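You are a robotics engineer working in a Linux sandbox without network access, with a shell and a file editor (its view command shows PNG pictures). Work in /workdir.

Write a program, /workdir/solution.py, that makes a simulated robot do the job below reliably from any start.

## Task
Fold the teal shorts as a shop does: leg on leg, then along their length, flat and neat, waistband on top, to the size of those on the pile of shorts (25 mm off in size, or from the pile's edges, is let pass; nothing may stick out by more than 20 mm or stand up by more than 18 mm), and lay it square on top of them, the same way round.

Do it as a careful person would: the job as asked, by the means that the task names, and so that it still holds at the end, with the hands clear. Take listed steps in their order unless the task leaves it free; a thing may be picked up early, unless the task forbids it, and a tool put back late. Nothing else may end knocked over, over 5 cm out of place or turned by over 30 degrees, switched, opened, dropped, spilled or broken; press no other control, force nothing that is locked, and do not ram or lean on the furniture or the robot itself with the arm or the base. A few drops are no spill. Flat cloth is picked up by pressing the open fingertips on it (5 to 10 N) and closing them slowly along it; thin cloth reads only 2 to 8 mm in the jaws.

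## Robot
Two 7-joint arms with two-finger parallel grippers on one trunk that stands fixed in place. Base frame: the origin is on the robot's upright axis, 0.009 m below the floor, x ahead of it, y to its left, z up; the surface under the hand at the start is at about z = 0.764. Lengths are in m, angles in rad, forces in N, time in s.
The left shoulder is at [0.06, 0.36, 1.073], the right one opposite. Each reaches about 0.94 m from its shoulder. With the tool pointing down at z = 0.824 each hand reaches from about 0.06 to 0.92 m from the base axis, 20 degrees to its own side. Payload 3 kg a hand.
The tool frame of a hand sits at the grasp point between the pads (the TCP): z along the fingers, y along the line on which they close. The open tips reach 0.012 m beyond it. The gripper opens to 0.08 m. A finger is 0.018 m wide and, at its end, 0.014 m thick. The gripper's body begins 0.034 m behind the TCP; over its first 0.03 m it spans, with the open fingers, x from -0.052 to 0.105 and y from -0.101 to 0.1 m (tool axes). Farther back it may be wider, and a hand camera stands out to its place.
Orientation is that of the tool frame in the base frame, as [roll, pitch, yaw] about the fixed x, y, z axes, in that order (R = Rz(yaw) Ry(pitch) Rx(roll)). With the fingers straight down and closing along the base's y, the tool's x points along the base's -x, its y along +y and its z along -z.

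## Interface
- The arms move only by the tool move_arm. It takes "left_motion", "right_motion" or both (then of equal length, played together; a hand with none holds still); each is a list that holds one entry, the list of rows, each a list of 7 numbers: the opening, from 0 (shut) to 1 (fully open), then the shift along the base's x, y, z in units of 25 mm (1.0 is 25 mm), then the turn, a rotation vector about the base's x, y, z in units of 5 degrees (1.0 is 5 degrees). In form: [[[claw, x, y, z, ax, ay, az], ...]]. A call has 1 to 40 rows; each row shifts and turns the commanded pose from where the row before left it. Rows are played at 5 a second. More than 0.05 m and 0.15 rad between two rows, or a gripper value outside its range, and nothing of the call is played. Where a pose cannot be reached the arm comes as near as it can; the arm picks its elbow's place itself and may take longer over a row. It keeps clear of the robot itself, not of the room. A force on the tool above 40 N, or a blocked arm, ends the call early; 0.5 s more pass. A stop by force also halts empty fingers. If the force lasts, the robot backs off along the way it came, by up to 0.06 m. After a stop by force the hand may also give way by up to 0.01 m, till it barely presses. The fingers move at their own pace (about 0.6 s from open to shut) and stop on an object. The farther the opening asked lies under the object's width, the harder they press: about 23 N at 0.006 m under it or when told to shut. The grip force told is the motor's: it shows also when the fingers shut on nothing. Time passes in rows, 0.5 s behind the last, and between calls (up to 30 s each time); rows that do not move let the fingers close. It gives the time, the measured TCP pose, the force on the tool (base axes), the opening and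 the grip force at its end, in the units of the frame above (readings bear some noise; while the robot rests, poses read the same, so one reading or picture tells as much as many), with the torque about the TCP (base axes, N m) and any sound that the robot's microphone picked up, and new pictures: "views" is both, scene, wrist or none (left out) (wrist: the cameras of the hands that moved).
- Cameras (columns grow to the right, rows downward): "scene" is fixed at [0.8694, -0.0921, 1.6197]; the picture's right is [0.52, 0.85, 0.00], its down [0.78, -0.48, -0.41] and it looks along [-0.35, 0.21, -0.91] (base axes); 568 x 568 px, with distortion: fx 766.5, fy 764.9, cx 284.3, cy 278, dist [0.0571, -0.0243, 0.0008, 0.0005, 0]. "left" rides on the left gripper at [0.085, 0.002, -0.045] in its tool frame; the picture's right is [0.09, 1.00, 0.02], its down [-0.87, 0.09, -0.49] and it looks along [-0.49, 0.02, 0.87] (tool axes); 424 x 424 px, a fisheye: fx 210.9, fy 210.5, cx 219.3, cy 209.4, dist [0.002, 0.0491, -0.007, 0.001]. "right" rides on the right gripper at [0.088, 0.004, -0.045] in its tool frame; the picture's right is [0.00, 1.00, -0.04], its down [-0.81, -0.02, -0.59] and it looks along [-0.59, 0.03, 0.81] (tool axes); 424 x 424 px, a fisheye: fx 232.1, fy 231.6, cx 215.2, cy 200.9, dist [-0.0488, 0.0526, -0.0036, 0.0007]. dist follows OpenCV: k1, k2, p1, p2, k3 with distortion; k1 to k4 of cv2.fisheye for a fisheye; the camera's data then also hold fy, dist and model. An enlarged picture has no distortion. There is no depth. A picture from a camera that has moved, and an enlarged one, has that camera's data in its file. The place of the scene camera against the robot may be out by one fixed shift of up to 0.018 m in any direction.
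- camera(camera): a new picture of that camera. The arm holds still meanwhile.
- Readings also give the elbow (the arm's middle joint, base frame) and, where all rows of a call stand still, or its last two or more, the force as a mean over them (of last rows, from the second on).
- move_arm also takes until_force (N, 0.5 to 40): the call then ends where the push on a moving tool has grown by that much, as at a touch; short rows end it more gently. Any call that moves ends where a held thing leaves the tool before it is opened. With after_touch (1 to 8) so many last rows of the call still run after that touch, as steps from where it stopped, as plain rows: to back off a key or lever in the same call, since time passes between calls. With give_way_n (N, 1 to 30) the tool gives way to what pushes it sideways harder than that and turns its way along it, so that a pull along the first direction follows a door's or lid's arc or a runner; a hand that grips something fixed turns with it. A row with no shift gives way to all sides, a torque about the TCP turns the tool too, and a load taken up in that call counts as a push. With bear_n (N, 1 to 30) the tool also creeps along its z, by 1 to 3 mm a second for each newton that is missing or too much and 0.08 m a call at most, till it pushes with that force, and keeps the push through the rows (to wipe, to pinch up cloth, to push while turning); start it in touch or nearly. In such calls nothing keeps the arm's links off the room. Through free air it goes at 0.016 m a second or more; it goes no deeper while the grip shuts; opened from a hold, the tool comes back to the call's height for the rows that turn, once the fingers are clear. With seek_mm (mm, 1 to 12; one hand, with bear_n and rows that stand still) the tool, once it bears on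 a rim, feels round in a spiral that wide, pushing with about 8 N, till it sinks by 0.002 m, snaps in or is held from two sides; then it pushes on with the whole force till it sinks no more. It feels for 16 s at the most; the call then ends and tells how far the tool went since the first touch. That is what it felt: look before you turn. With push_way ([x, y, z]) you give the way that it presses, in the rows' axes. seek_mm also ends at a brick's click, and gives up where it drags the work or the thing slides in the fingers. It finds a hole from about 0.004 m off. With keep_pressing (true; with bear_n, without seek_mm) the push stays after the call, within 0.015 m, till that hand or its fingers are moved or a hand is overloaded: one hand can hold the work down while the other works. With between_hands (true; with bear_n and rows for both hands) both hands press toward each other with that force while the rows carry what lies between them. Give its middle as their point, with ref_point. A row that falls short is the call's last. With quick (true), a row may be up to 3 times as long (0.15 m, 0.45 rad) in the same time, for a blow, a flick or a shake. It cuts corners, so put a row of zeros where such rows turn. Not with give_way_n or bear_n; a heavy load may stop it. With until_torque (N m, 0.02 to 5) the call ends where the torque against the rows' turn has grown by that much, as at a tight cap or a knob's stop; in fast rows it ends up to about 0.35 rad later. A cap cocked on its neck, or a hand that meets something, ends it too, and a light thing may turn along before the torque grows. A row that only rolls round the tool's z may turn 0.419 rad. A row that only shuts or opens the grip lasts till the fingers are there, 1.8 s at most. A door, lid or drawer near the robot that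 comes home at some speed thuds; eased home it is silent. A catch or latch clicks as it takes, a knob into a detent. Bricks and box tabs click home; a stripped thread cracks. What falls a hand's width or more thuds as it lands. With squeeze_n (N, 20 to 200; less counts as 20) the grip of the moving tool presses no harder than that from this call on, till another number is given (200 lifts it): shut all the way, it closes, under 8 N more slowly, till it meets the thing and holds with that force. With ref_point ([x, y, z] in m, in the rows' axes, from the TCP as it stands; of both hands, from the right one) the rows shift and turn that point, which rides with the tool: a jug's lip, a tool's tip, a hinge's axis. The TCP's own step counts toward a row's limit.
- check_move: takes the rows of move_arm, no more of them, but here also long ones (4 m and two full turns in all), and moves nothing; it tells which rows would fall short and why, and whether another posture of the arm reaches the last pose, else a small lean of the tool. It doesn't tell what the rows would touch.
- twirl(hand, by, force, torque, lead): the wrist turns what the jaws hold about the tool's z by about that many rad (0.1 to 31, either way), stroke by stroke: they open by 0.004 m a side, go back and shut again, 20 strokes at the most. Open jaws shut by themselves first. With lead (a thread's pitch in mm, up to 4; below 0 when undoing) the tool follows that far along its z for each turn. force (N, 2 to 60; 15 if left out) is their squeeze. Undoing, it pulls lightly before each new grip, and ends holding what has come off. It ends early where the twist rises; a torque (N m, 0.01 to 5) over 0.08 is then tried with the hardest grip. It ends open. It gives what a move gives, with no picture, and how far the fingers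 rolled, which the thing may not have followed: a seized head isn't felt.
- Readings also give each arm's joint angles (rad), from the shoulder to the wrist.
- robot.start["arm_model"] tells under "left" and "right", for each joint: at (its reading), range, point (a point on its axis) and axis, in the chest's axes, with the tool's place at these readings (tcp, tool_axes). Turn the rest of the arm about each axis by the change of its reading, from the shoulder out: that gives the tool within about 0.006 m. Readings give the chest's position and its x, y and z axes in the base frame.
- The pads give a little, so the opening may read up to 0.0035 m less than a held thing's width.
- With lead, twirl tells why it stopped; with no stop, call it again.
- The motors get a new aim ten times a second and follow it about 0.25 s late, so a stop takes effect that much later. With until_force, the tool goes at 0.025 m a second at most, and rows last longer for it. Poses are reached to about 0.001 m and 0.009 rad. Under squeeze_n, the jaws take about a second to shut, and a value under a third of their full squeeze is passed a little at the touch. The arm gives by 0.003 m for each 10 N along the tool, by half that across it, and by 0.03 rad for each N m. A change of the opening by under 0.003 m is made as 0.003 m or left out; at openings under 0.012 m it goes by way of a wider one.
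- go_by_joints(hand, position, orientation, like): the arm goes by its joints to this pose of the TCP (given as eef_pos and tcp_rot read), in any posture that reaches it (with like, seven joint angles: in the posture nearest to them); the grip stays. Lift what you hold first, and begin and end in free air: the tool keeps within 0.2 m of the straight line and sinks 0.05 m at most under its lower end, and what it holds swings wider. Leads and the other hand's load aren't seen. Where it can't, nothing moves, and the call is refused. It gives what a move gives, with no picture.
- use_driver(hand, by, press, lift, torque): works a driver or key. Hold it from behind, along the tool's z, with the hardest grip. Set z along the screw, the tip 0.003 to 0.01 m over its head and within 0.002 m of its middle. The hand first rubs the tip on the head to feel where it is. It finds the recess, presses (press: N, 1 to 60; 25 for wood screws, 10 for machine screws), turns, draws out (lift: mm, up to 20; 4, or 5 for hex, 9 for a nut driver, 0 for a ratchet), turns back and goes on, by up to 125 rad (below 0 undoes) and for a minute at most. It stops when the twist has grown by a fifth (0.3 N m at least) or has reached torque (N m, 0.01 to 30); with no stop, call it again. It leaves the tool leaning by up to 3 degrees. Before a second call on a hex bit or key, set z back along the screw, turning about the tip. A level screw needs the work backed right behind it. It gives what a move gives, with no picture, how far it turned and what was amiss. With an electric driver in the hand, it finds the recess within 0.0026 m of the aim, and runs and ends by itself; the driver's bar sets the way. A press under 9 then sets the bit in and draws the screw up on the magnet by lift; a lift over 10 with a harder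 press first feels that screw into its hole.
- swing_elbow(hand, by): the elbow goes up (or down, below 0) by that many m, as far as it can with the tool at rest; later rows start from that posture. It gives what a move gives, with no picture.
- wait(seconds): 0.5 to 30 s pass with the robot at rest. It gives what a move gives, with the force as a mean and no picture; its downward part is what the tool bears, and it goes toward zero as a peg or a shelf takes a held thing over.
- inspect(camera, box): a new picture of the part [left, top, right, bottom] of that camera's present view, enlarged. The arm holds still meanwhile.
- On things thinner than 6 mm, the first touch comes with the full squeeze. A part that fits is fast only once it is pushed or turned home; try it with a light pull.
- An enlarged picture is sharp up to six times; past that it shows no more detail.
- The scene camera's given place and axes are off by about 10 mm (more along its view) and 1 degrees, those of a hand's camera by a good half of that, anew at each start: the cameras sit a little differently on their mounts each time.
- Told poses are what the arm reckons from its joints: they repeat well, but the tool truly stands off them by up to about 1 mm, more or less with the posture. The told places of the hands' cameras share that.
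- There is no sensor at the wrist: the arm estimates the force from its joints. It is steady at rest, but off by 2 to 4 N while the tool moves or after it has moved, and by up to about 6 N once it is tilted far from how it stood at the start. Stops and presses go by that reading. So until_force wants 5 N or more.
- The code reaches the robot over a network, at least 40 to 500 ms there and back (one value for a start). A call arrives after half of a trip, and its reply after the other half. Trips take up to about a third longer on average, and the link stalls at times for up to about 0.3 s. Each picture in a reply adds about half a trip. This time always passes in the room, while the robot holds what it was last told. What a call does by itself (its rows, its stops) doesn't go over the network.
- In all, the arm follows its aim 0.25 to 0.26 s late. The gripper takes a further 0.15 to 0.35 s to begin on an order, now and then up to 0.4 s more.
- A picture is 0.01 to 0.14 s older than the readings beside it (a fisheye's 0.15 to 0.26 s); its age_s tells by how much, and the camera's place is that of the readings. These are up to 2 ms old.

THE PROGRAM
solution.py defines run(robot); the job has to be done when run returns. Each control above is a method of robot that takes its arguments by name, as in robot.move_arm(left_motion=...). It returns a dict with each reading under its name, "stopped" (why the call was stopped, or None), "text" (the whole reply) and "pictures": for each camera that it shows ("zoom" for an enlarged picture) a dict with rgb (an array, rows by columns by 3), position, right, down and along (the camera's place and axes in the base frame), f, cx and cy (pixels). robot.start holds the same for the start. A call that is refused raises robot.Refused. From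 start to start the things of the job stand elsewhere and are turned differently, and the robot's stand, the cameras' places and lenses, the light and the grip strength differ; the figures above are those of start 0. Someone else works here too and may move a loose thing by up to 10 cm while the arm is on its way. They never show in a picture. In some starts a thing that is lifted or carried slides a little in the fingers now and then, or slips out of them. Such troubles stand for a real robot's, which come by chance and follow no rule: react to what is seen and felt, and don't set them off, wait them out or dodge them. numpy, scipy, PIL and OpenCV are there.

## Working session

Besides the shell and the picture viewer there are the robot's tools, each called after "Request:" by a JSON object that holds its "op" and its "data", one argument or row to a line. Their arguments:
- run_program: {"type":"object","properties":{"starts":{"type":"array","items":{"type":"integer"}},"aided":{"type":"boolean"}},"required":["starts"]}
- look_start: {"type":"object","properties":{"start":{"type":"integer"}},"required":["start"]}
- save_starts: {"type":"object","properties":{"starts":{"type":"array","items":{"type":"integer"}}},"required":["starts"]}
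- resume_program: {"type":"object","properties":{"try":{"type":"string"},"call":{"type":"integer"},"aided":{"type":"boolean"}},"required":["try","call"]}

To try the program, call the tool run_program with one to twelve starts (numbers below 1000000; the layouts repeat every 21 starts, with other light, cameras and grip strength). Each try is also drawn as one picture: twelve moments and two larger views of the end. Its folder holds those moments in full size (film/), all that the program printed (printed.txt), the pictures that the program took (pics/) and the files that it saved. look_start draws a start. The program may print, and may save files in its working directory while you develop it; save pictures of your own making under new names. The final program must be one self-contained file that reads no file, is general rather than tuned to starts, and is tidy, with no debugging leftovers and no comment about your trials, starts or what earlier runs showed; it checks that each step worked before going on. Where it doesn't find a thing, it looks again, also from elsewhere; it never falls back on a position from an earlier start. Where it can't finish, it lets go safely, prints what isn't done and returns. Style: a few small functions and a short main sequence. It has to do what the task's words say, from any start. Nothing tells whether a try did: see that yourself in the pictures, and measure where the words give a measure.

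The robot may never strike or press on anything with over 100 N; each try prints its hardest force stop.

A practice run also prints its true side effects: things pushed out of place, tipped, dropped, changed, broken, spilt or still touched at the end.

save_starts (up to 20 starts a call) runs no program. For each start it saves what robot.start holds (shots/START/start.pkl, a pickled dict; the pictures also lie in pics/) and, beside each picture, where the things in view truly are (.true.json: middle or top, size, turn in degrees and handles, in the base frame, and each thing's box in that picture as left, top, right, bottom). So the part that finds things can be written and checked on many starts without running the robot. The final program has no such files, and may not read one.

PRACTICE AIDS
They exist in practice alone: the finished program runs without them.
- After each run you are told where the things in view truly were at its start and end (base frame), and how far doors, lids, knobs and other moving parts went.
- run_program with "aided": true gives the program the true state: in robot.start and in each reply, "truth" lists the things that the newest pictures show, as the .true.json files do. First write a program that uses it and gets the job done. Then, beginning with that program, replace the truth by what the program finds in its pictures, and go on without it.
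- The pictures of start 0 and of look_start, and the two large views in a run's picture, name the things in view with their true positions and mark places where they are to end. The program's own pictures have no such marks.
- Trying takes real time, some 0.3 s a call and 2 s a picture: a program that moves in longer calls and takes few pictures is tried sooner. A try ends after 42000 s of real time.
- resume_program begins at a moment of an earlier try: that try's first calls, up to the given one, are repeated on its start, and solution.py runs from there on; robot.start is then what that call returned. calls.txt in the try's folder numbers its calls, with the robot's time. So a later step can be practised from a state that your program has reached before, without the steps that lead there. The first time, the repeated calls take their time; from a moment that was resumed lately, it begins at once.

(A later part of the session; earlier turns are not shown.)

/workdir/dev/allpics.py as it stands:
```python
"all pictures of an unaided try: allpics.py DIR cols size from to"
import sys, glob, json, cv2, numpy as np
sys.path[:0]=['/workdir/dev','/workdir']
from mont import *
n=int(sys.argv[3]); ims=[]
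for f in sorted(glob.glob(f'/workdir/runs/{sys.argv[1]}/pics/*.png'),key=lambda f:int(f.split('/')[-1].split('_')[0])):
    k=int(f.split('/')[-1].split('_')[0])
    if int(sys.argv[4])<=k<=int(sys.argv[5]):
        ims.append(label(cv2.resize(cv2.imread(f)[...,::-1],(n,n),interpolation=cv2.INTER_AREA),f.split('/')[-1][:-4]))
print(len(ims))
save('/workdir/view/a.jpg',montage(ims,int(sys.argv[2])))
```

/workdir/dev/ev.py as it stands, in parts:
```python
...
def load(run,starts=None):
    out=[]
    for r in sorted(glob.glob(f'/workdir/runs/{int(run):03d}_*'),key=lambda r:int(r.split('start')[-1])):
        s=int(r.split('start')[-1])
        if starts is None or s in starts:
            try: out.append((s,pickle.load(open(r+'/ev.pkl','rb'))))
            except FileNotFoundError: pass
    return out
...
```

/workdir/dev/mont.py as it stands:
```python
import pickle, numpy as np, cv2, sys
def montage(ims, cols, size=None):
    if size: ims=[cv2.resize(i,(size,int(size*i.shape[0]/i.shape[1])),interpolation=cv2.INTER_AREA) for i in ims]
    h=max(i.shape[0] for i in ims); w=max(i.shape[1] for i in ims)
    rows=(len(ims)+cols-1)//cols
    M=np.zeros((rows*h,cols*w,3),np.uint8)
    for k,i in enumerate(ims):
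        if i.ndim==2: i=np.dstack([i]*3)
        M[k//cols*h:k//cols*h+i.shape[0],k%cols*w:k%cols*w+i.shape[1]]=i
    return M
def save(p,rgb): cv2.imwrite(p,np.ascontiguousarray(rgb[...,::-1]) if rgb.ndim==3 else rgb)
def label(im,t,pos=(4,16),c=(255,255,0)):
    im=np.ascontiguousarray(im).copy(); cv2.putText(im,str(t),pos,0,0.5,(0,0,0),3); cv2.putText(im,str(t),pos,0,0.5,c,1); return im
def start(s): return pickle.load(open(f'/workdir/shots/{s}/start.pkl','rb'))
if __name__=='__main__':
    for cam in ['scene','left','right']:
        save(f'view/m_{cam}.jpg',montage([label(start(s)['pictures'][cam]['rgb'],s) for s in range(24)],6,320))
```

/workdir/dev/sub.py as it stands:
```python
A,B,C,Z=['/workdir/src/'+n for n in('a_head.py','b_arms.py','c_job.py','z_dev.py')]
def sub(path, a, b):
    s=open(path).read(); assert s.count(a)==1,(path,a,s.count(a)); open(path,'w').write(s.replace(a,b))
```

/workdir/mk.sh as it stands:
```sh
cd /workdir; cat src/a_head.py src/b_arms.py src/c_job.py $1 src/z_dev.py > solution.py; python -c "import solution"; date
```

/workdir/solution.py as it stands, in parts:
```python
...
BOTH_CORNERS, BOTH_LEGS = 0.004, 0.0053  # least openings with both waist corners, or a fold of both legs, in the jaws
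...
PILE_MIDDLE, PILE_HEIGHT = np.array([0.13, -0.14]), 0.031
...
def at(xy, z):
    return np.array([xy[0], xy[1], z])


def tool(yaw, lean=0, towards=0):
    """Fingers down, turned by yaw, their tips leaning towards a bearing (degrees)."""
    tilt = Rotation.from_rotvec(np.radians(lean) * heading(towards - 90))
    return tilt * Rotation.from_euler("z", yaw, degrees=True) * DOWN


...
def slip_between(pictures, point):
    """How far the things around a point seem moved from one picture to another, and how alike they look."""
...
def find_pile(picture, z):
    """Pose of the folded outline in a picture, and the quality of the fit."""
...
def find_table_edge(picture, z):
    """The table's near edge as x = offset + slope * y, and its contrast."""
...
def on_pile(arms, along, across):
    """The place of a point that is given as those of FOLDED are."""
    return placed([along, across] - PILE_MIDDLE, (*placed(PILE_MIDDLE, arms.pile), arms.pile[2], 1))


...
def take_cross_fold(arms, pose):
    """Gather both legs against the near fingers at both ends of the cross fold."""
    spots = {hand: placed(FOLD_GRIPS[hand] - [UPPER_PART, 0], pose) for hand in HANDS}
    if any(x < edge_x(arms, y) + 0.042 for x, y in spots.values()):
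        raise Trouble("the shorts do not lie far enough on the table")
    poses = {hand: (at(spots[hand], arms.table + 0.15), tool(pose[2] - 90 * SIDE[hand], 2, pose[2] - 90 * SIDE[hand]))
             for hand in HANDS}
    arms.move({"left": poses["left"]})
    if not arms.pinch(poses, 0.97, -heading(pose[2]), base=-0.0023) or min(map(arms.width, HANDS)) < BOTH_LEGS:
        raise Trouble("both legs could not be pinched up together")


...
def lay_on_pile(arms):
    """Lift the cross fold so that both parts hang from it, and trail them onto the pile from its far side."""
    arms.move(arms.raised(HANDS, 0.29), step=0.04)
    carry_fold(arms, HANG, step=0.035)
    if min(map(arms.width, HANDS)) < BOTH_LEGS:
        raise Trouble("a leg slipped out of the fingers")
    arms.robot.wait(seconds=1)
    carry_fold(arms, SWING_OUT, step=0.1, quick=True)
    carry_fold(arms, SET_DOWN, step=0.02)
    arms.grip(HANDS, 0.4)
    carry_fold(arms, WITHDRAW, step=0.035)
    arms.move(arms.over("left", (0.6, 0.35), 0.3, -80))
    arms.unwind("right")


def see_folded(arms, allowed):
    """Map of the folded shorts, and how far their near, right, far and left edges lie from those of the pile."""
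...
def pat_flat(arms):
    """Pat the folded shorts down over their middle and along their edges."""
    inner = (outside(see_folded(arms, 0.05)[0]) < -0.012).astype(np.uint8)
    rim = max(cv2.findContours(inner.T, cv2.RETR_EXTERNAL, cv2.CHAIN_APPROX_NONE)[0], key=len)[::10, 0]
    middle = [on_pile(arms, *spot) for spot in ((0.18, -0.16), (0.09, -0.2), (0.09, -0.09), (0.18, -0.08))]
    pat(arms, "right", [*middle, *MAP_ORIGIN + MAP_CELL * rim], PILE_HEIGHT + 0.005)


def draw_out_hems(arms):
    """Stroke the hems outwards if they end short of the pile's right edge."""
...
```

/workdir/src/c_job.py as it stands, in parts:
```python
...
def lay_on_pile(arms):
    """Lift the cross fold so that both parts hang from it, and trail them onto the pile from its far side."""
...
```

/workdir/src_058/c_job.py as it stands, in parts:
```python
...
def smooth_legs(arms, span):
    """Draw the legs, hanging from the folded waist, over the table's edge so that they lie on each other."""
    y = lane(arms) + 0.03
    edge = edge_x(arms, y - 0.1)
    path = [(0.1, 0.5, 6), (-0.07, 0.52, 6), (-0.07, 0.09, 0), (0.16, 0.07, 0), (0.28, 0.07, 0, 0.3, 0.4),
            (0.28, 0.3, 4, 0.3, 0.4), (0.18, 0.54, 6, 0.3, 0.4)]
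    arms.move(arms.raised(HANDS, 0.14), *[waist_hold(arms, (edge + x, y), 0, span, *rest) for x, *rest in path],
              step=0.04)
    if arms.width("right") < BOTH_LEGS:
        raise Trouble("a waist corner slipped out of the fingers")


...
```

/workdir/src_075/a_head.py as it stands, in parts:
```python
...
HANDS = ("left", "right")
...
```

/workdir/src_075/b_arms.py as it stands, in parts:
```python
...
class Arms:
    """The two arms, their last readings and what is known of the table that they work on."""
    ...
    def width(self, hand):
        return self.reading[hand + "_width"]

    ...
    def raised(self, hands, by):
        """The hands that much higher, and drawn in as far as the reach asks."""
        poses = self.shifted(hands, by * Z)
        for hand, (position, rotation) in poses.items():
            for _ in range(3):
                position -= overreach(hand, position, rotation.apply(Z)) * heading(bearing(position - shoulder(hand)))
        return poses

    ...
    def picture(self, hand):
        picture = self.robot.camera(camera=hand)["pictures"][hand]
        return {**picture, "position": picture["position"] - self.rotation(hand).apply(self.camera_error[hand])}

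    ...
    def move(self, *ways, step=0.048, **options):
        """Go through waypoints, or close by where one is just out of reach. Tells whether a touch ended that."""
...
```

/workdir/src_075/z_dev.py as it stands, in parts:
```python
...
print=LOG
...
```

```bash
cd /workdir && cat > src/exp.py <<'E'


def run(robot):
    arms = Arms(robot)
    arms.opening = dict.fromkeys(HANDS, 0)
    print("widths", arms.width("left"), arms.width("right"), robot.start["left_gripper_force"], robot.start["right_gripper_force"])
    print(str([robot.start[h + "_width"] for h in HANDS]))
    arms.picture("left"); arms.picture("right")
    arms.move(arms.raised(HANDS, 0.1), step=0.04)
    robot.camera(camera="scene")
    arms.move(arms.raised(HANDS, 0.19), step=0.04)
    arms.picture("left"); arms.picture("right"); robot.camera(camera="scene")
E
sh mk.sh src/exp.py; python - <<'E'
import pickle,glob,numpy as np
for d in sorted(glob.glob('/workdir/runs/07[2-4]_*')):
    try: D=pickle.load(open(d+'/ev.pkl','rb'))
    except Exception: continue
    R=[e for e in D['ev'] if e[0]=='read' and e[2].endswith('lay_on_pile/carry_fold')]
    S=[e for e in D['ev'] if e[0]=='read' and e[2].endswith('smooth_legs')]
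    T=[e for e in D['ev'] if e[0]=='read' and e[2].endswith('/fold_leg_on_leg')]
    if R: print(d[-12:],*['%.0fN %.1f'%(R[0][3][h+'_gripper_force'],1e3*R[0][3][h+'_width']) for h in('left','right')],'waist',*['%.1f'%(1e3*S[0][3][h+'_width']) for h in('left','right')],'seam %.1f'%(1e3*T[0][3]['left_width']))
E
```

```text
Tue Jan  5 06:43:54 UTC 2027
/072_start44 18N 6.2 20N 7.4 waist 4.3 6.2 seam 4.7
/072_start46 19N 7.9 24N 9.4 waist 2.9 7.2 seam 4.1
/072_start47 24N 6.9 24N 7.4 waist 3.0 6.9 seam 4.4
/072_start50 29N 7.5 20N 7.5 waist 9.5 6.4 seam 3.3
/072_start52 28N 7.6 23N 7.6 waist 2.2 7.2 seam 2.9
/072_start54 30N 7.6 33N 7.9 waist 2.9 6.8 seam 6.8
/072_start56 21N 7.9 19N 8.4 waist 4.3 7.7 seam 6.7
/072_start58 34N 6.6 33N 6.3 waist 2.8 6.3 seam 3.8
/072_start61 30N 6.5 23N 6.2 waist 3.1 6.2 seam 3.6
/073_start44 23N 6.2 17N 7.7 waist 3.4 5.0 seam 2.5
/073_start45 17N 7.8 22N 8.5 waist 3.7 7.5 seam 3.6
/073_start47 16N 8.3 23N 8.0 waist 3.2 5.1 seam 3.9
/073_start53 27N 6.4 32N 7.4 waist 3.5 7.0 seam 3.5
/073_start56 21N 7.7 20N 7.9 waist 3.4 7.2 seam 3.8
/073_start63 13N 6.0 14N 7.3 waist 3.2 7.9 seam 6.7
/073_start69 28N 8.3 36N 7.0 waist 5.8 6.5 seam 3.7
/073_start70 15N 8.7 17N 9.3 waist 3.0 7.2 seam 4.2
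/073_start76 34N 7.9 36N 7.8 waist 3.2 4.9 seam 3.1
/073_start78 16N 6.6 22N 7.0 waist 10.1 7.0 seam 3.9
/073_start83 18N 7.4 20N 7.7 waist 3.8 4.9 seam 2.9
074_start101 38N 7.3 26N 7.3 waist 8.8 4.6 seam 3.5
074_start102 27N 8.4 19N 8.4 waist 10.3 7.6 seam 7.6
/074_start83 18N 6.5 28N 7.2 waist 3.4 6.6 seam 4.4
/074_start85 14N 7.2 8N 6.3 waist 3.4 6.7 seam 3.4
/074_start86 19N 6.8 21N 7.6 waist 3.0 8.0 seam 2.5
/074_start92 20N 10.2 15N 7.7 waist 3.8 6.4 seam 3.5
/074_start93 26N 7.3 32N 5.9 waist 2.9 7.1 seam 4.0
/074_start96 28N 10.4 30N 8.7 waist 9.6 6.1 seam 3.8
/074_start98 18N 9.9 21N 8.2 waist 3.6 7.3 seam 4.2
```

Request:
{"op": "resume_program", "data": {
  "try": "075_start112",
  "call": 157
}}

```text
start 112: the program ran to its end; ended at 386 s after 8 calls; force stops 0; side effects: teal shorts is still touched; picture: runs/076_start112/film.png
truly, at the start (base frame, m): teal shorts middle [0.697, 0.209, 0.785], its own corners (two of the hem, then the upper outer ends) [[0.644, 0.243, 0.754], [0.677, 0.136, 0.754], [0.657, 0.117, 0.778], [0.601, 0.24, 0.757]], the middle of its top edge [0.699, 0.123, 0.798], 19% lying open; folded beige shorts middle [0.726, -0.21, 0.776]; folded blue shorts middle [0.722, -0.216, 0.761]
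truly, at the end (base frame, m): teal shorts middle [0.548, 0.072, 0.96], its own corners (two of the hem, then the upper outer ends) [[0.533, -0.079, 0.885], [0.555, -0.056, 0.889], [0.545, 0.042, 0.796], [0.597, 0.007, 0.834]], the middle of its top edge [0.583, 0.184, 0.821], 8% lying open; folded beige shorts middle [0.726, -0.21, 0.776]; folded blue shorts middle [0.722, -0.216, 0.761]
```

```bash
cd /workdir && cp src_075/solution.py solution.py; cat runs/076_start112/log.txt; ls runs/076_start112/pics; python dev/allpics.py 076_start112 3 500 1 2000
```

```text
widths 0.004 0.007 33.9 28.4
[0.0045, 0.0073]
#3 32|382  l(0.534 0.179 0.880) F2 w4.3 r(0.546 -0.016 0.880) F3 w7.3  
#5 62|384  l(0.535 0.180 1.070) F1 w4.3 r(0.547 -0.015 1.071) F3 w7.3  
194_left.json
194_left.png
195_right.json
195_right.png
197_scene.json
197_scene.png
199_left.json
199_left.png
200_right.json
200_right.png
201_scene.json
201_scene.png
6
```

View /workdir/view/a.jpg

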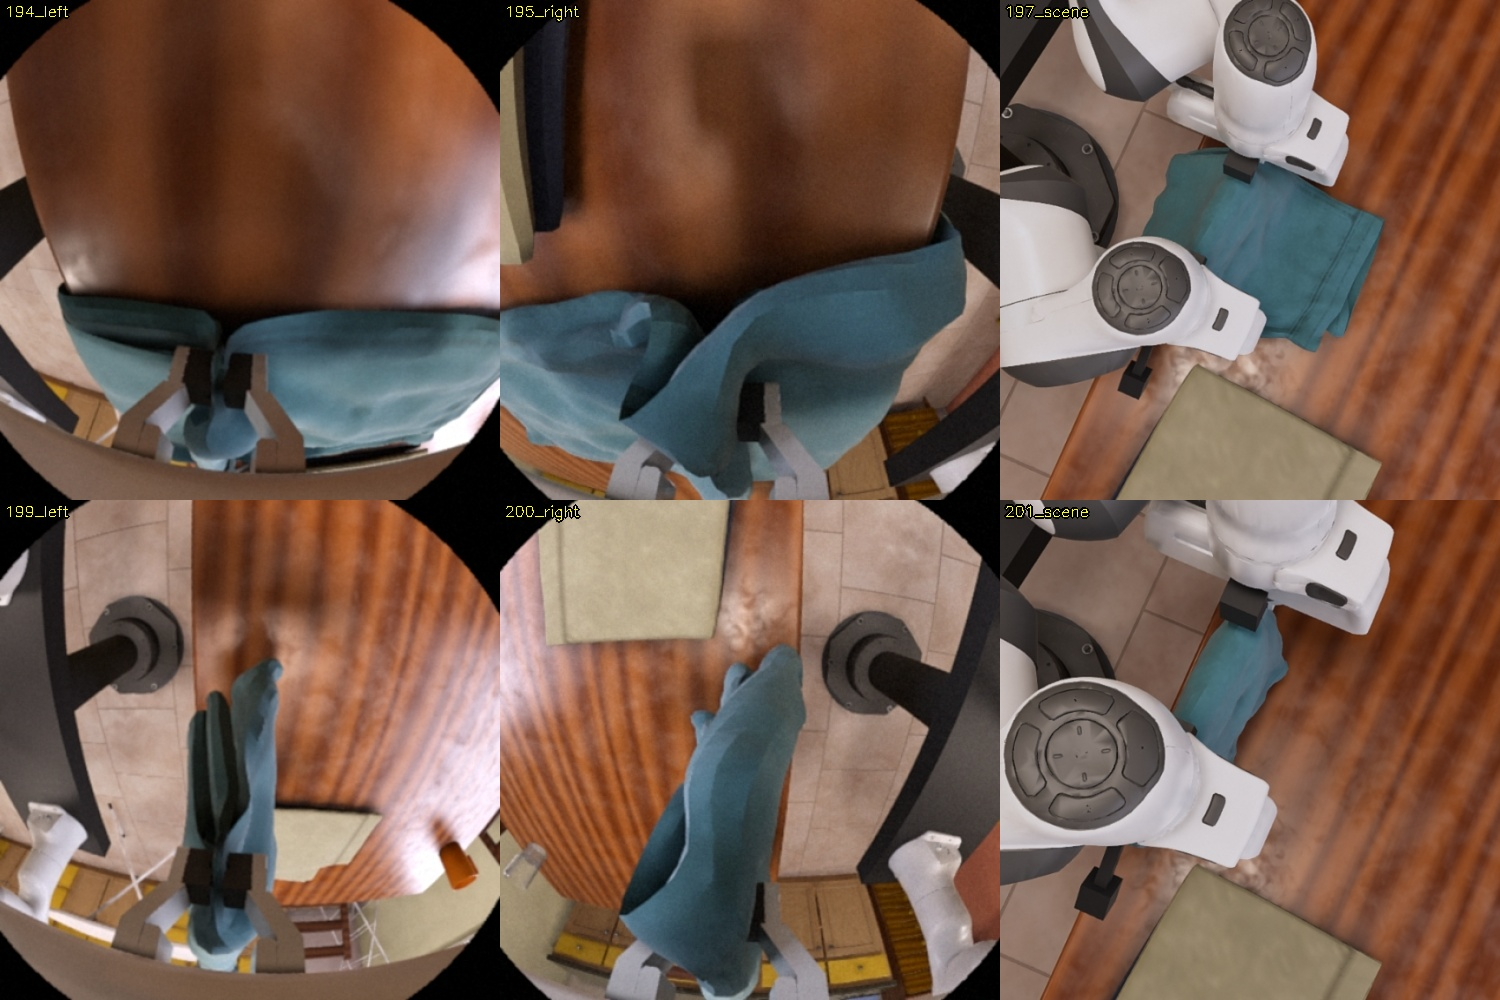

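```bash
cd /workdir && grep -B2 -H "both legs could not\|a leg slipped" runs/0[4-7]*/log.txt | cut -c1-190; python - <<'E'
import re,glob
for f in sorted(glob.glob('/workdir/runs/0[4-7]*/log.txt')):
    L=open(f).read().split('\n')
    for i,l in enumerate(L):
        if re.search(r'lay_on_pile(/carry_fold)? l\(',l):
            w=[float(x) for x in re.findall(r' w([\d.]+)',l)]
            if len(w)==2 and min(w)<5.4:
                R=[m for m in L[i:] if m.startswith(('R ','A step'))][:1]
                print(f[14:-8],l[:110],R)
E
```

```text
runs/066_start0/log.txt-#188 3609|434 fold_onto_pile/lay_on_pile l(0.568 0.151 1.082) F3 w4.8 r(0.586 -0.045 1.083) F1 w7.7  
runs/066_start0/log.txt-#189 3638|436 fold_onto_pile/lay_on_pile/carry_fold l(0.623 -0.131 1.075) F3 w4.8 r(0.638 -0.331 1.075) F3 w7.2  
runs/066_start0/log.txt:A step has not worked: a leg slipped out of the fingers
--
runs/066_start12/log.txt-#148 2812|340 fold_onto_pile/lay_on_pile l(0.533 0.274 1.072) F5 w5.0 r(0.539 0.077 1.073) F2 w6.6  
runs/066_start12/log.txt-#149 2855|342 fold_onto_pile/lay_on_pile/carry_fold l(0.522 -0.028 1.064) F4 w4.6 r(0.552 -0.226 1.064) F1 w4.3  
runs/066_start12/log.txt:A step has not worked: a leg slipped out of the fingers
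--
runs/066_start13/log.txt-#194 3672|422 fold_onto_pile/take_cross_fold/let_go l(0.553 0.223 0.880) F3 w76.2 r(0.548 0.048 0.879) F3 w75.9  
runs/066_start13/log.txt-#195 3683|424 fold_onto_pile/take_cross_fold l(0.553 0.223 0.879) F3 w76.2 r(0.580 -0.250 1.013) F1 w75.9  
runs/066_start13/log.txt:A step has not worked: both legs could not be pinched up together
--
runs/066_start15/log.txt-#168 3477|415 fold_onto_pile/lay_on_pile l(0.611 0.166 1.076) F4 w8.8 r(0.619 -0.029 1.076) F1 w6.1  
runs/066_start15/log.txt-#169 3522|417 fold_onto_pile/lay_on_pile/carry_fold l(0.636 -0.120 1.063) F5 w8.8 r(0.663 -0.316 1.064) F7 w4.4  
runs/066_start15/log.txt:A step has not worked: a leg slipped out of the fingers
--
runs/066_start20/log.txt-#212 4082|454 fold_onto_pile/take_cross_fold/let_go l(0.567 0.188 0.873) F1 w76.3 r(0.589 0.012 0.873) F1 w76.3  
runs/066_start20/log.txt-#213 4094|456 fold_onto_pile/take_cross_fold l(0.568 0.188 0.873) F3 w76.3 r(0.581 -0.250 1.006) F0 w76.3  
runs/066_start20/log.txt:A step has not worked: both legs could not be pinched up together
--
runs/066_start4/log.txt-#172 3266|380 fold_onto_pile/take_cross_fold/let_go l(0.550 0.281 0.865) F2 w76.0 r(0.567 0.106 0.865) F3 w75.6  
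runs/066_start4/log.txt-#173 3277|383 fold_onto_pile/take_cross_fold l(0.550 0.281 0.865) F2 w76.0 r(0.579 -0.250 0.996) F2 w75.6  
runs/066_start4/log.txt:A step has not worked: both legs could not be pinched up together
--
runs/066_start5/log.txt-#170 3695|428 fold_onto_pile/take_cross_fold/let_go l(0.523 0.224 0.863) F2 w76.2 r(0.521 0.049 0.863) F1 w75.9  
runs/066_start5/log.txt-#171 3702|430 fold_onto_pile/take_cross_fold l(0.524 0.225 0.862) F2 w76.2 r(0.580 -0.250 0.995) F2 w75.9  
runs/066_start5/log.txt:A step has not worked: both legs could not be pinched up together
--
runs/066_start6/log.txt-#168 3345|382 fold_onto_pile/lay_on_pile l(0.523 0.150 1.074) F2 w6.0 r(0.520 -0.025 1.073) F4 w7.4  
runs/066_start6/log.txt-#169 3376|385 fold_onto_pile/lay_on_pile/carry_fold l(0.572 -0.148 1.064) F2 w5.3 r(0.598 -0.324 1.063) F2 w7.4  
runs/066_start6/log.txt:A step has not worked: a leg slipped out of the fingers
--
runs/074_start58/log.txt-#162 2755|411 take_cross_fold/pinch/grip l(0.576 0.123 0.762) F6 w4.2 r(0.582 -0.070 0.765) F7 w7.0  
runs/074_start58/log.txt-#163 2782|413 fold_onto_pile/take_cross_fold/pinch l(0.576 0.124 0.774) F2 w4.2 r(0.579 -0.071 0.774) F2 w6.6  
runs/074_start58/log.txt:A step has not worked: both legs could not be pinched up together
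041_start1 #1 53|149 lay_on_pile l(0.731 -0.157 1.265) F5 w4.8 r(0.772 -0.305 1.264) F3 w5.0   []
041_start1 #2 114|154 lay_on_pile l(0.362 -0.257 0.837) F5 w4.6 r(0.401 -0.405 0.837) F4 w5.0   []
041_start1 #3 149|156 lay_on_pile l(0.520 -0.215 0.978) F2 w4.6 r(0.562 -0.363 0.977) F3 w5.0   []
041_start1 #4 193|160 lay_on_pile l(0.762 -0.147 0.832) F3 w4.6 r(0.801 -0.296 0.833) F2 w5.0   []
042_start1 #1 49|159 lay_on_pile l(0.530 -0.211 1.278) F5 w4.8 r(0.572 -0.364 1.278) F5 w5.3   []
042_start1 #2 63|160 lay_on_pile l(0.731 -0.159 1.277) F7 w4.8 r(0.775 -0.310 1.277) F4 w5.3   []
042_start1 #3 90|163 lay_on_pile l(0.470 -0.228 0.978) F7 w4.8 r(0.513 -0.380 0.977) F7 w5.0   []
042_start1 #4 118|165 lay_on_pile l(0.362 -0.258 0.838) F8 w4.8 r(0.403 -0.412 0.836) F6 w5.0   []
042_start1 #5 158|168 lay_on_pile l(0.518 -0.215 0.976) F4 w4.6 r(0.562 -0.367 0.977) F6 w5.0   []
042_start1 #6 211|171 lay_on_pile l(0.762 -0.148 0.834) F3 w4.6 r(0.803 -0.302 0.833) F4 w5.0   []
043_start1 #1 45|159 lay_on_pile l(0.530 -0.211 1.278) F5 w4.8 r(0.572 -0.364 1.278) F5 w5.3   []
043_start1 #2 66|162 lay_on_pile l(0.760 -0.151 1.226) F5 w4.8 r(0.803 -0.302 1.226) F5 w5.3   []
043_start1 #3 84|163 lay_on_pile l(0.647 -0.179 1.176) F6 w4.8 r(0.689 -0.333 1.177) F6 w5.3   []
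043_start1 #4 103|165 lay_on_pile l(0.547 -0.207 1.118) F6 w4.8 r(0.590 -0.360 1.117) F5 w5.3   []
043_start1 #5 140|168 lay_on_pile l(0.348 -0.263 0.849) F6 w4.8 r(0.388 -0.415 0.848) F8 w5.3   []
043_start1 #6 173|171 lay_on_pile l(0.519 -0.214 0.977) F4 w4.6 r(0.562 -0.366 0.977) F5 w5.0   []
044_start1 #1 45|159 lay_on_pile l(0.530 -0.211 1.278) F5 w4.8 r(0.572 -0.364 1.278) F5 w5.3   []
044_start1 #2 61|161 lay_on_pile l(0.644 -0.182 1.306) F7 w4.8 r(0.688 -0.334 1.306) F5 w5.3   []
044_start1 #3 79|163 lay_on_pile l(0.644 -0.182 1.306) F6 w4.8 r(0.688 -0.334 1.306) F4 w5.3   []
044_start1 #5 89|164 lay_on_pile l(0.646 -0.180 1.294) F6 w4.8 r(0.687 -0.331 1.320) F5 w5.3   []
044_start1 #6 102|166 lay_on_pile l(0.646 -0.180 1.294) F6 w4.8 r(0.687 -0.331 1.320) F5 w5.3   []
044_start1 #8 110|168 lay_on_pile l(0.646 -0.180 1.283) F8 w4.8 r(0.685 -0.325 1.331) F5 w5.3   []
044_start1 #9 123|170 lay_on_pile l(0.646 -0.180 1.284) F8 w4.8 r(0.685 -0.325 1.331) F5 w5.3   []
044_start1 #11 138|172 lay_on_pile l(0.731 -0.156 1.287) F9 w4.8 r(0.773 -0.303 1.329) F7 w5.3   []
044_start1 #12 151|174 lay_on_pile l(0.732 -0.156 1.287) F8 w4.8 r(0.773 -0.304 1.328) F6 w5.3   []
044_start1 #14 165|176 lay_on_pile l(0.761 -0.148 1.211) F8 w4.8 r(0.802 -0.298 1.244) F5 w5.3   []
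044_start1 #15 194|178 lay_on_pile l(0.645 -0.180 1.160) F7 w4.8 r(0.687 -0.333 1.174) F6 w5.3   []
044_start1 #16 239|182 lay_on_pile l(0.348 -0.262 0.849) F6 w4.8 r(0.388 -0.416 0.848) F8 w5.0   []
045_start1 #1 37|159 lay_on_pile l(0.530 -0.211 1.278) F5 w4.8 r(0.572 -0.364 1.278) F5 w5.3   []
045_start1 #2 51|161 lay_on_pile l(0.644 -0.182 1.313) F7 w4.8 r(0.688 -0.333 1.299) F5 w5.3   []
045_start1 #3 63|163 lay_on_pile l(0.644 -0.182 1.313) F6 w4.8 r(0.688 -0.333 1.299) F5 w5.3   []
045_start1 #5 71|164 lay_on_pile l(0.645 -0.180 1.324) F7 w4.8 r(0.686 -0.329 1.291) F5 w5.3   []
045_start1 #6 84|166 lay_on_pile l(0.645 -0.180 1.323) F7 w4.8 r(0.686 -0.330 1.291) F6 w5.3   []
045_start1 #8 97|168 lay_on_pile l(0.732 -0.156 1.323) F8 w4.8 r(0.773 -0.306 1.290) F6 w5.3   []
045_start1 #9 108|171 lay_on_pile l(0.732 -0.156 1.323) F7 w4.8 r(0.773 -0.306 1.291) F6 w5.3   []
045_start1 #11 119|172 lay_on_pile l(0.760 -0.148 1.246) F7 w4.8 r(0.802 -0.297 1.212) F7 w5.3   []
045_start1 #12 139|174 lay_on_pile l(0.646 -0.179 1.174) F6 w4.8 r(0.688 -0.333 1.159) F6 w5.3   []
045_start1 #13 197|178 lay_on_pile l(0.346 -0.263 0.849) F6 w4.8 r(0.388 -0.416 0.847) F7 w5.3   []
046_start1 #22 272|159 lay_on_pile l(0.529 -0.214 1.307) F9 w2.6 r(0.570 -0.363 1.287) F9 w6.5   []
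046_start1 #23 287|161 lay_on_pile l(0.731 -0.157 1.298) F10 w2.6 r(0.774 -0.306 1.277) F9 w6.5   []
046_start1 #24 296|163 lay_on_pile l(0.732 -0.157 1.298) F10 w2.6 r(0.774 -0.306 1.277) F9 w6.5   []
046_start1 #26 307|164 lay_on_pile l(0.761 -0.148 1.234) F11 w2.6 r(0.802 -0.300 1.222) F10 w6.5   []
046_start1 #27 325|166 lay_on_pile l(0.645 -0.181 1.168) F9 w2.6 r(0.687 -0.334 1.165) F8 w6.2   []
046_start1 #28 365|170 lay_on_pile l(0.348 -0.261 0.850) F4 w2.6 r(0.389 -0.415 0.848) F7 w6.0   []
047_start1 #1 11|155 lay_on_pile l(0.758 0.228 0.897) F3 w4.8 r(0.757 0.073 0.896) F3 w5.3   []
047_start1 #2 46|159 lay_on_pile l(0.608 0.216 1.276) F2 w4.6 r(0.608 0.083 1.277) F3 w5.3   []
047_start1 #3 72|162 lay_on_pile l(0.529 -0.213 1.298) F4 w4.6 r(0.566 -0.345 1.298) F2 w5.3   []
047_start1 #4 97|165 lay_on_pile l(0.733 -0.154 1.276) F3 w4.6 r(0.767 -0.289 1.277) F1 w5.3   []
047_start1 #5 107|167 lay_on_pile l(0.733 -0.154 1.276) F3 w4.6 r(0.767 -0.289 1.277) F1 w5.3   []
047_start1 #7 125|169 lay_on_pile l(0.760 -0.150 1.228) F4 w4.6 r(0.797 -0.282 1.227) F3 w5.3   []
047_start1 #8 148|171 lay_on_pile l(0.646 -0.180 1.177) F3 w4.3 r(0.685 -0.315 1.178) F2 w5.3   []
047_start1 #9 204|176 lay_on_pile l(0.346 -0.263 0.850) F5 w4.6 r(0.387 -0.414 0.847) F7 w5.0   []
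049_start0 #111 2387|232 lay_on_pile l(0.794 -0.110 1.314) F6 w11.0 r(0.806 -0.268 1.295) F4 w5.0   []
049_start0 #112 2410|234 lay_on_pile l(0.794 -0.110 1.314) F6 w11.0 r(0.806 -0.267 1.295) F3 w5.0   []
049_start0 #114 2526|242 lay_on_pile l(0.575 -0.126 0.995) F1 w10.8 r(0.587 -0.285 0.995) F2 w4.8   []
049_start0 #117 2598|246 lay_on_pile l(0.824 -0.107 0.850) F3 w11.0 r(0.836 -0.267 0.849) F2 w4.8   []
049_start1 #92 2201|215 lay_on_pile l(0.733 -0.159 1.296) F8 w3.4 r(0.770 -0.298 1.278) F8 w4.6   []
049_start1 #93 2219|217 lay_on_pile l(0.734 -0.159 1.296) F10 w3.4 r(0.771 -0.298 1.277) F10 w4.6   []
049_start1 #95 2363|225 lay_on_pile l(0.521 -0.216 0.980) F8 w3.1 r(0.561 -0.360 0.975) F7 w4.3   []
049_start1 #98 2444|228 lay_on_pile l(0.763 -0.151 0.833) F8 w3.1 r(0.801 -0.295 0.833) F6 w4.3   []
049_start13 #233 4076|520 lay_on_pile l(0.743 -0.104 1.312) F3 w3.0 r(0.746 -0.265 1.294) F5 w5.0   []
049_start13 #234 4085|522 lay_on_pile l(0.742 -0.104 1.313) F4 w3.0 r(0.745 -0.265 1.294) F4 w5.0   []
049_start13 #236 4158|530 lay_on_pile l(0.522 -0.107 0.994) F3 w3.0 r(0.524 -0.269 0.993) F3 w5.0   []
049_start13 #239 4194|533 lay_on_pile l(0.772 -0.104 0.849) F3 w3.0 r(0.774 -0.265 0.849) F4 w5.0   []
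049_start2 #104 2460|242 lay_on_pile l(0.765 -0.077 1.314) F6 w3.0 r(0.782 -0.226 1.295) F7 w4.5   []
049_start2 #105 2480|244 lay_on_pile l(0.765 -0.076 1.313) F5 w3.0 r(0.783 -0.225 1.294) F6 w4.5   []
049_start2 #107 2624|252 lay_on_pile l(0.547 -0.101 0.996) F6 w3.0 r(0.565 -0.254 0.992) F5 w4.5   []
049_start2 #110 2703|256 lay_on_pile l(0.796 -0.071 0.849) F2 w3.0 r(0.814 -0.224 0.850) F3 w4.5   []
049_start3 #110 2540|231 lay_on_pile l(0.719 -0.088 1.310) F2 w2.9 r(0.737 -0.241 1.290) F7 w4.6   []
049_start3 #111 2555|232 lay_on_pile l(0.719 -0.088 1.310) F2 w2.9 r(0.736 -0.241 1.290) F6 w4.6   []
049_start3 #113 2699|240 lay_on_pile l(0.500 -0.111 0.993) F2 w2.9 r(0.517 -0.265 0.991) F7 w4.6   []
049_start3 #116 2768|244 lay_on_pile l(0.748 -0.084 0.846) F1 w2.9 r(0.766 -0.238 0.846) F3 w4.6   []
049_start5 #92 2121|221 lay_on_pile l(0.730 -0.107 1.296) F6 w2.7 r(0.723 -0.244 1.278) F1 w10.5   []
049_start5 #93 2155|223 lay_on_pile l(0.730 -0.107 1.296) F5 w2.7 r(0.724 -0.244 1.278) F1 w10.5   []
049_start5 #95 2339|232 lay_on_pile l(0.511 -0.095 0.978) F5 w2.7 r(0.504 -0.234 0.976) F4 w10.5   []
049_start5 #98 2445|236 lay_on_pile l(0.761 -0.107 0.832) F5 w2.7 r(0.754 -0.246 0.832) F3 w10.5   []
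055_start4 #12 169|233 lay_on_pile l(0.575 -0.066 1.316) F5 w3.6 r(0.578 -0.209 1.301) F5 w4.0   []
055_start4 #20 266|245 lay_on_pile l(0.575 -0.048 1.315) F3 w3.4 r(0.577 -0.193 1.300) F4 w4.0   []
056_start0 #119 2032|237 fold_onto_pile/lay_on_pile l(0.594 -0.159 1.331) F7 w2.9 r(0.593 -0.298 1.318) F10 w4.8   ['A step has not worked: the shorts do not lie square on the pile']
056_start12 #159 2555|313 fold_onto_pile/lay_on_pile l(0.495 -0.055 1.323) F2 w2.0 r(0.503 -0.200 1.308) F3 w4.0   ['A step has not worked: the legs do not lie on each other']
056_start12 #167 2773|326 fold_onto_pile/lay_on_pile l(0.499 -0.082 1.321) F3 w2.0 r(0.507 -0.225 1.306) F5 w4.0   ['A step has not worked: the legs do not lie on each other']
056_start13 #119 2219|244 fold_onto_pile/lay_on_pile l(0.539 -0.138 1.332) F8 w3.3 r(0.528 -0.280 1.316) F7 w6.9   ['A step has not worked: the shorts do not lie square on the pile']
056_start15 #128 2366|284 fold_onto_pile/lay_on_pile l(0.612 -0.151 1.322) F2 w2.4 r(0.617 -0.294 1.308) F2 w6.5   ['A step has not worked: the shorts do not lie square on the pile']
056_start16 #119 2377|288 fold_onto_pile/lay_on_pile l(0.573 -0.186 1.318) F5 w3.0 r(0.583 -0.334 1.302) F1 w4.9   []
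056_start18 #119 2190|253 fold_onto_pile/lay_on_pile l(0.548 -0.126 1.317) F8 w3.0 r(0.527 -0.265 1.302) F6 w5.6   []
056_start18 #127 2414|266 fold_onto_pile/lay_on_pile l(0.547 -0.144 1.318) F7 w3.0 r(0.526 -0.283 1.303) F6 w5.6   []
056_start20 #119 2026|241 fold_onto_pile/lay_on_pile l(0.597 -0.116 1.326) F4 w3.2 r(0.606 -0.262 1.311) F3 w6.1   ['A step has not worked: the shorts do not lie square on the pile']
056_start5 #119 2330|274 fold_onto_pile/lay_on_pile l(0.529 -0.126 1.315) F3 w3.3 r(0.509 -0.269 1.299) F2 w5.4   ['A step has not worked: the shorts do not lie square on the pile']
056_start5 #127 2532|288 fold_onto_pile/lay_on_pile l(0.529 -0.145 1.315) F3 w3.3 r(0.508 -0.290 1.299) F4 w5.4   ['A step has not worked: the shorts do not lie square on the pile']
056_start8 #119 2145|249 fold_onto_pile/lay_on_pile l(0.531 -0.085 1.327) F16 w2.6 r(0.503 -0.219 1.313) F14 w4.3   ['A step has not worked: the legs do not lie on each other']
058_start1 #117 1805|262 fold_onto_pile/lay_on_pile l(0.658 -0.212 1.325) F9 w3.1 r(0.683 -0.360 1.309) F9 w5.5   []
058_start10 #119 1916|286 fold_onto_pile/lay_on_pile l(0.692 -0.074 1.329) F5 w4.5 r(0.704 -0.214 1.315) F6 w7.2   ['A step has not worked: the shorts do not lie square on the pile']
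058_start10 #129 2176|302 fold_onto_pile/lay_on_pile l(0.696 -0.085 1.328) F6 w4.4 r(0.706 -0.228 1.314) F6 w7.2   ['A step has not worked: the shorts do not lie square on the pile']
058_start11 #119 1964|267 fold_onto_pile/lay_on_pile l(0.674 -0.083 1.344) F4 w3.2 r(0.681 -0.232 1.328) F5 w7.3   ['A step has not worked: the legs do not come to lie true on the pile']
058_start11 #129 2173|282 fold_onto_pile/lay_on_pile l(0.672 -0.066 1.343) F4 w3.2 r(0.681 -0.216 1.327) F4 w7.2   ['A step has not worked: the legs do not come to lie true on the pile']
058_start11 #139 2442|298 fold_onto_pile/lay_on_pile l(0.682 -0.132 1.343) F5 w3.2 r(0.690 -0.282 1.327) F6 w7.0   ['A step has not worked: the legs do not come to lie true on the pile']
058_start13 #117 1642|245 fold_onto_pile/lay_on_pile l(0.648 -0.140 1.341) F5 w3.0 r(0.636 -0.282 1.326) F7 w6.9   ['A step has not worked: the shorts do not lie square on the pile']
058_start14 #119 1935|284 fold_onto_pile/lay_on_pile l(0.673 -0.029 1.330) F3 w3.8 r(0.667 -0.171 1.317) F5 w6.3   ['A step has not worked: the shorts do not lie square on the pile']
058_start19 #119 2052|280 fold_onto_pile/lay_on_pile l(0.692 -0.143 1.324) F3 w2.9 r(0.706 -0.290 1.309) F4 w6.5   ['A step has not worked: the shorts do not lie square on the pile']
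058_start2 #119 1712|255 fold_onto_pile/lay_on_pile l(0.678 -0.119 1.340) F10 w3.2 r(0.683 -0.254 1.327) F11 w7.0   []
058_start2 #129 1962|269 fold_onto_pile/lay_on_pile l(0.681 -0.129 1.340) F7 w3.2 r(0.686 -0.269 1.327) F9 w6.7   []
058_start3 #117 1831|244 fold_onto_pile/lay_on_pile l(0.634 -0.135 1.338) F9 w4.9 r(0.636 -0.273 1.324) F11 w6.6   []
058_start3 #127 2044|256 fold_onto_pile/lay_on_pile l(0.635 -0.151 1.337) F10 w4.9 r(0.638 -0.292 1.324) F14 w6.5   []
058_start4 #140 1958|288 fold_onto_pile/lay_on_pile l(0.685 -0.038 1.324) F6 w3.6 r(0.691 -0.178 1.311) F6 w7.0   ['A step has not worked: the shorts do not lie square on the pile']
058_start8 #179 2916|372 fold_onto_pile/lay_on_pile l(0.641 -0.099 1.339) F8 w2.6 r(0.611 -0.236 1.324) F6 w4.8   []
058_start9 #126 1797|246 fold_onto_pile/lay_on_pile l(0.692 -0.147 1.341) F8 w3.2 r(0.689 -0.301 1.326) F4 w5.6   []
066_start0 #188 3609|434 fold_onto_pile/lay_on_pile l(0.568 0.151 1.082) F3 w4.8 r(0.586 -0.045 1.083) F1 w7.7   ['A step has not worked: a leg slipped out of the fingers']
066_start0 #189 3638|436 fold_onto_pile/lay_on_pile/carry_fold l(0.623 -0.131 1.075) F3 w4.8 r(0.638 -0.331 1.075) F3 w7. ['A step has not worked: a leg slipped out of the fingers']
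066_start12 #148 2812|340 fold_onto_pile/lay_on_pile l(0.533 0.274 1.072) F5 w5.0 r(0.539 0.077 1.073) F2 w6.6   ['A step has not worked: a leg slipped out of the fingers']
066_start12 #149 2855|342 fold_onto_pile/lay_on_pile/carry_fold l(0.522 -0.028 1.064) F4 w4.6 r(0.552 -0.226 1.064) F1 w4. ['A step has not worked: a leg slipped out of the fingers']
066_start15 #169 3522|417 fold_onto_pile/lay_on_pile/carry_fold l(0.636 -0.120 1.063) F5 w8.8 r(0.663 -0.316 1.064) F7 w4. ['A step has not worked: a leg slipped out of the fingers']
066_start6 #169 3376|385 fold_onto_pile/lay_on_pile/carry_fold l(0.572 -0.148 1.064) F2 w5.3 r(0.598 -0.324 1.063) F2 w7. ['A step has not worked: a leg slipped out of the fingers']
```

```bash
cd /workdir && cat > dev/state112.py <<'E'
import sys,json,pickle; sys.path[:0]=['/workdir/dev','/workdir']
from solution import *
def pic(n):
    f='/workdir/runs/075_start112/pics/'+n
    p={k:(np.array(v) if isinstance(v,list) else v) for k,v in json.load(open(f+'.json')).items()}; p['rgb']=cv2.imread(f+'.png')[...,::-1]; return p
D=pickle.load(open('/workdir/runs/076_start112/ev.pkl','rb'))['ev']
r=[e for e in D if e[0]=='read'][-1][3]
off={}
for h in HANDS:
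    p=[e for e in D if e[0]=='pic' and e[3]==h][-1][4]
    R=Rotation.from_euler('xyz',r[h+'_tcp_rot']); off[h]=R.inv().apply(p['position']-r[h+'_eef_pos'])
table=pic('182_right')['position'][2]+off['right'][2]-0.3
print(table, pic('185_left')['position'][2]+off['left'][2]-0.3)
pose,q=find_pile(pic('030_right'),table+PILE_HEIGHT)
class A: pile=pose
slip,l=slip_between([pic('034_right'),pic('038_right')],at(on_pile(A,0.015,-0.255),table+PILE_HEIGHT))
err=tool(0).inv().apply(slip/2)
p=pic('182_right'); p['position']=p['position']-tool(90).apply(err)
pose,q=find_pile(p,table+PILE_HEIGHT)
edge=find_table_edge(pic('040_left'),table)[0]
print(err,l,pose,q,edge)
open('/workdir/src/exp.py','w').write(f'''

def run(robot):
    arms = Arms(robot)
    arms.opening = dict.fromkeys(HANDS, 0); arms.holding = set(HANDS)
    arms.table, arms.pile, arms.edge = {float(table)}, np.array({pose.tolist()}), np.array({[float(v) for v in edge]})
    arms.camera_error["right"] = np.array({err.tolist()})
    lay_on_pile(arms); pat_flat(arms); draw_out_hems(arms); see_folded(arms, 0.02)
''')
E
python dev/state112.py && PYTHONPATH=dev python - <<'E'
from sub import *
sub(C,'''base=-0.0023) or min(map(arms.width, HANDS)) < BOTH_LEGS:''','''base=-0.0023) or arms.width("right") < BOTH_LEGS:''')
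sub(C,'''    if min(map(arms.width, HANDS)) < BOTH_LEGS:''','''    if arms.width("right") < BOTH_LEGS:''')
E
sh mk.sh src/exp.py
```

```text
0.7558559554849846 0.7535762811151849
[ 0.005 -0.004  0.   ] 0.9173322 [ 0.59386385 -0.0732415   1.59126921  0.98920945] 0.7110794198044296 (np.float64(0.4666440000000001), np.float64(-0.11999999999999994))
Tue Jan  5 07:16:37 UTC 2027
```

Request:
{"op": "resume_program", "data": {
  "try": "075_start112",
  "call": 157
}}

```text
start 112: the program ran to its end; ended at 477 s after 28 calls; force stops 0; side effects: none; picture: runs/077_start112/film.png
truly, at the start (base frame, m): teal shorts middle [0.697, 0.209, 0.785], its own corners (two of the hem, then the upper outer ends) [[0.644, 0.243, 0.754], [0.677, 0.136, 0.754], [0.657, 0.117, 0.778], [0.601, 0.24, 0.757]], the middle of its top edge [0.699, 0.123, 0.798], 19% lying open; folded beige shorts middle [0.726, -0.21, 0.776]; folded blue shorts middle [0.722, -0.216, 0.761]
truly, at the end (base frame, m): teal shorts middle [0.72, -0.201, 0.792], its own corners (two of the hem, then the upper outer ends) [[0.78, -0.352, 0.784], [0.779, -0.342, 0.791], [0.88, -0.233, 0.76], [0.859, -0.273, 0.794]], the middle of its top edge [0.868, -0.089, 0.797], 31% lying open; folded beige shorts middle [0.725, -0.21, 0.775]; folded blue shorts middle [0.722, -0.216, 0.76]
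```

```bash
cd /workdir && cp src_075/solution.py solution.py; grep -v "^#" runs/077_start112/log.txt; grep carry runs/077_start112/log.txt; python dev/allpics.py 077_start112 4 424 1 2000
```

```text
R [-8, 15, 12, -3]
R [-7, 13, 10, -6]
R [-7, 10, 10, -6]
R [-9, 9, 10, -6]
#2 55|384 lay_on_pile/carry_fold l(0.617 -0.090 1.067) F2 w4.5 r(0.613 -0.288 1.067) F6 w7.1  
#5 105|389 lay_on_pile/carry_fold l(0.718 -0.086 0.917) F1 w4.5 r(0.713 -0.287 0.917) F4 w7.1  
#7 150|391 lay_on_pile/carry_fold l(0.620 -0.089 0.817) F3 w4.3 r(0.616 -0.288 0.818) F4 w7.1  
#9 182|396 lay_on_pile/carry_fold l(0.582 -0.090 0.937) F3 w32.3 r(0.579 -0.290 0.935) F3 w32.1  
6
```

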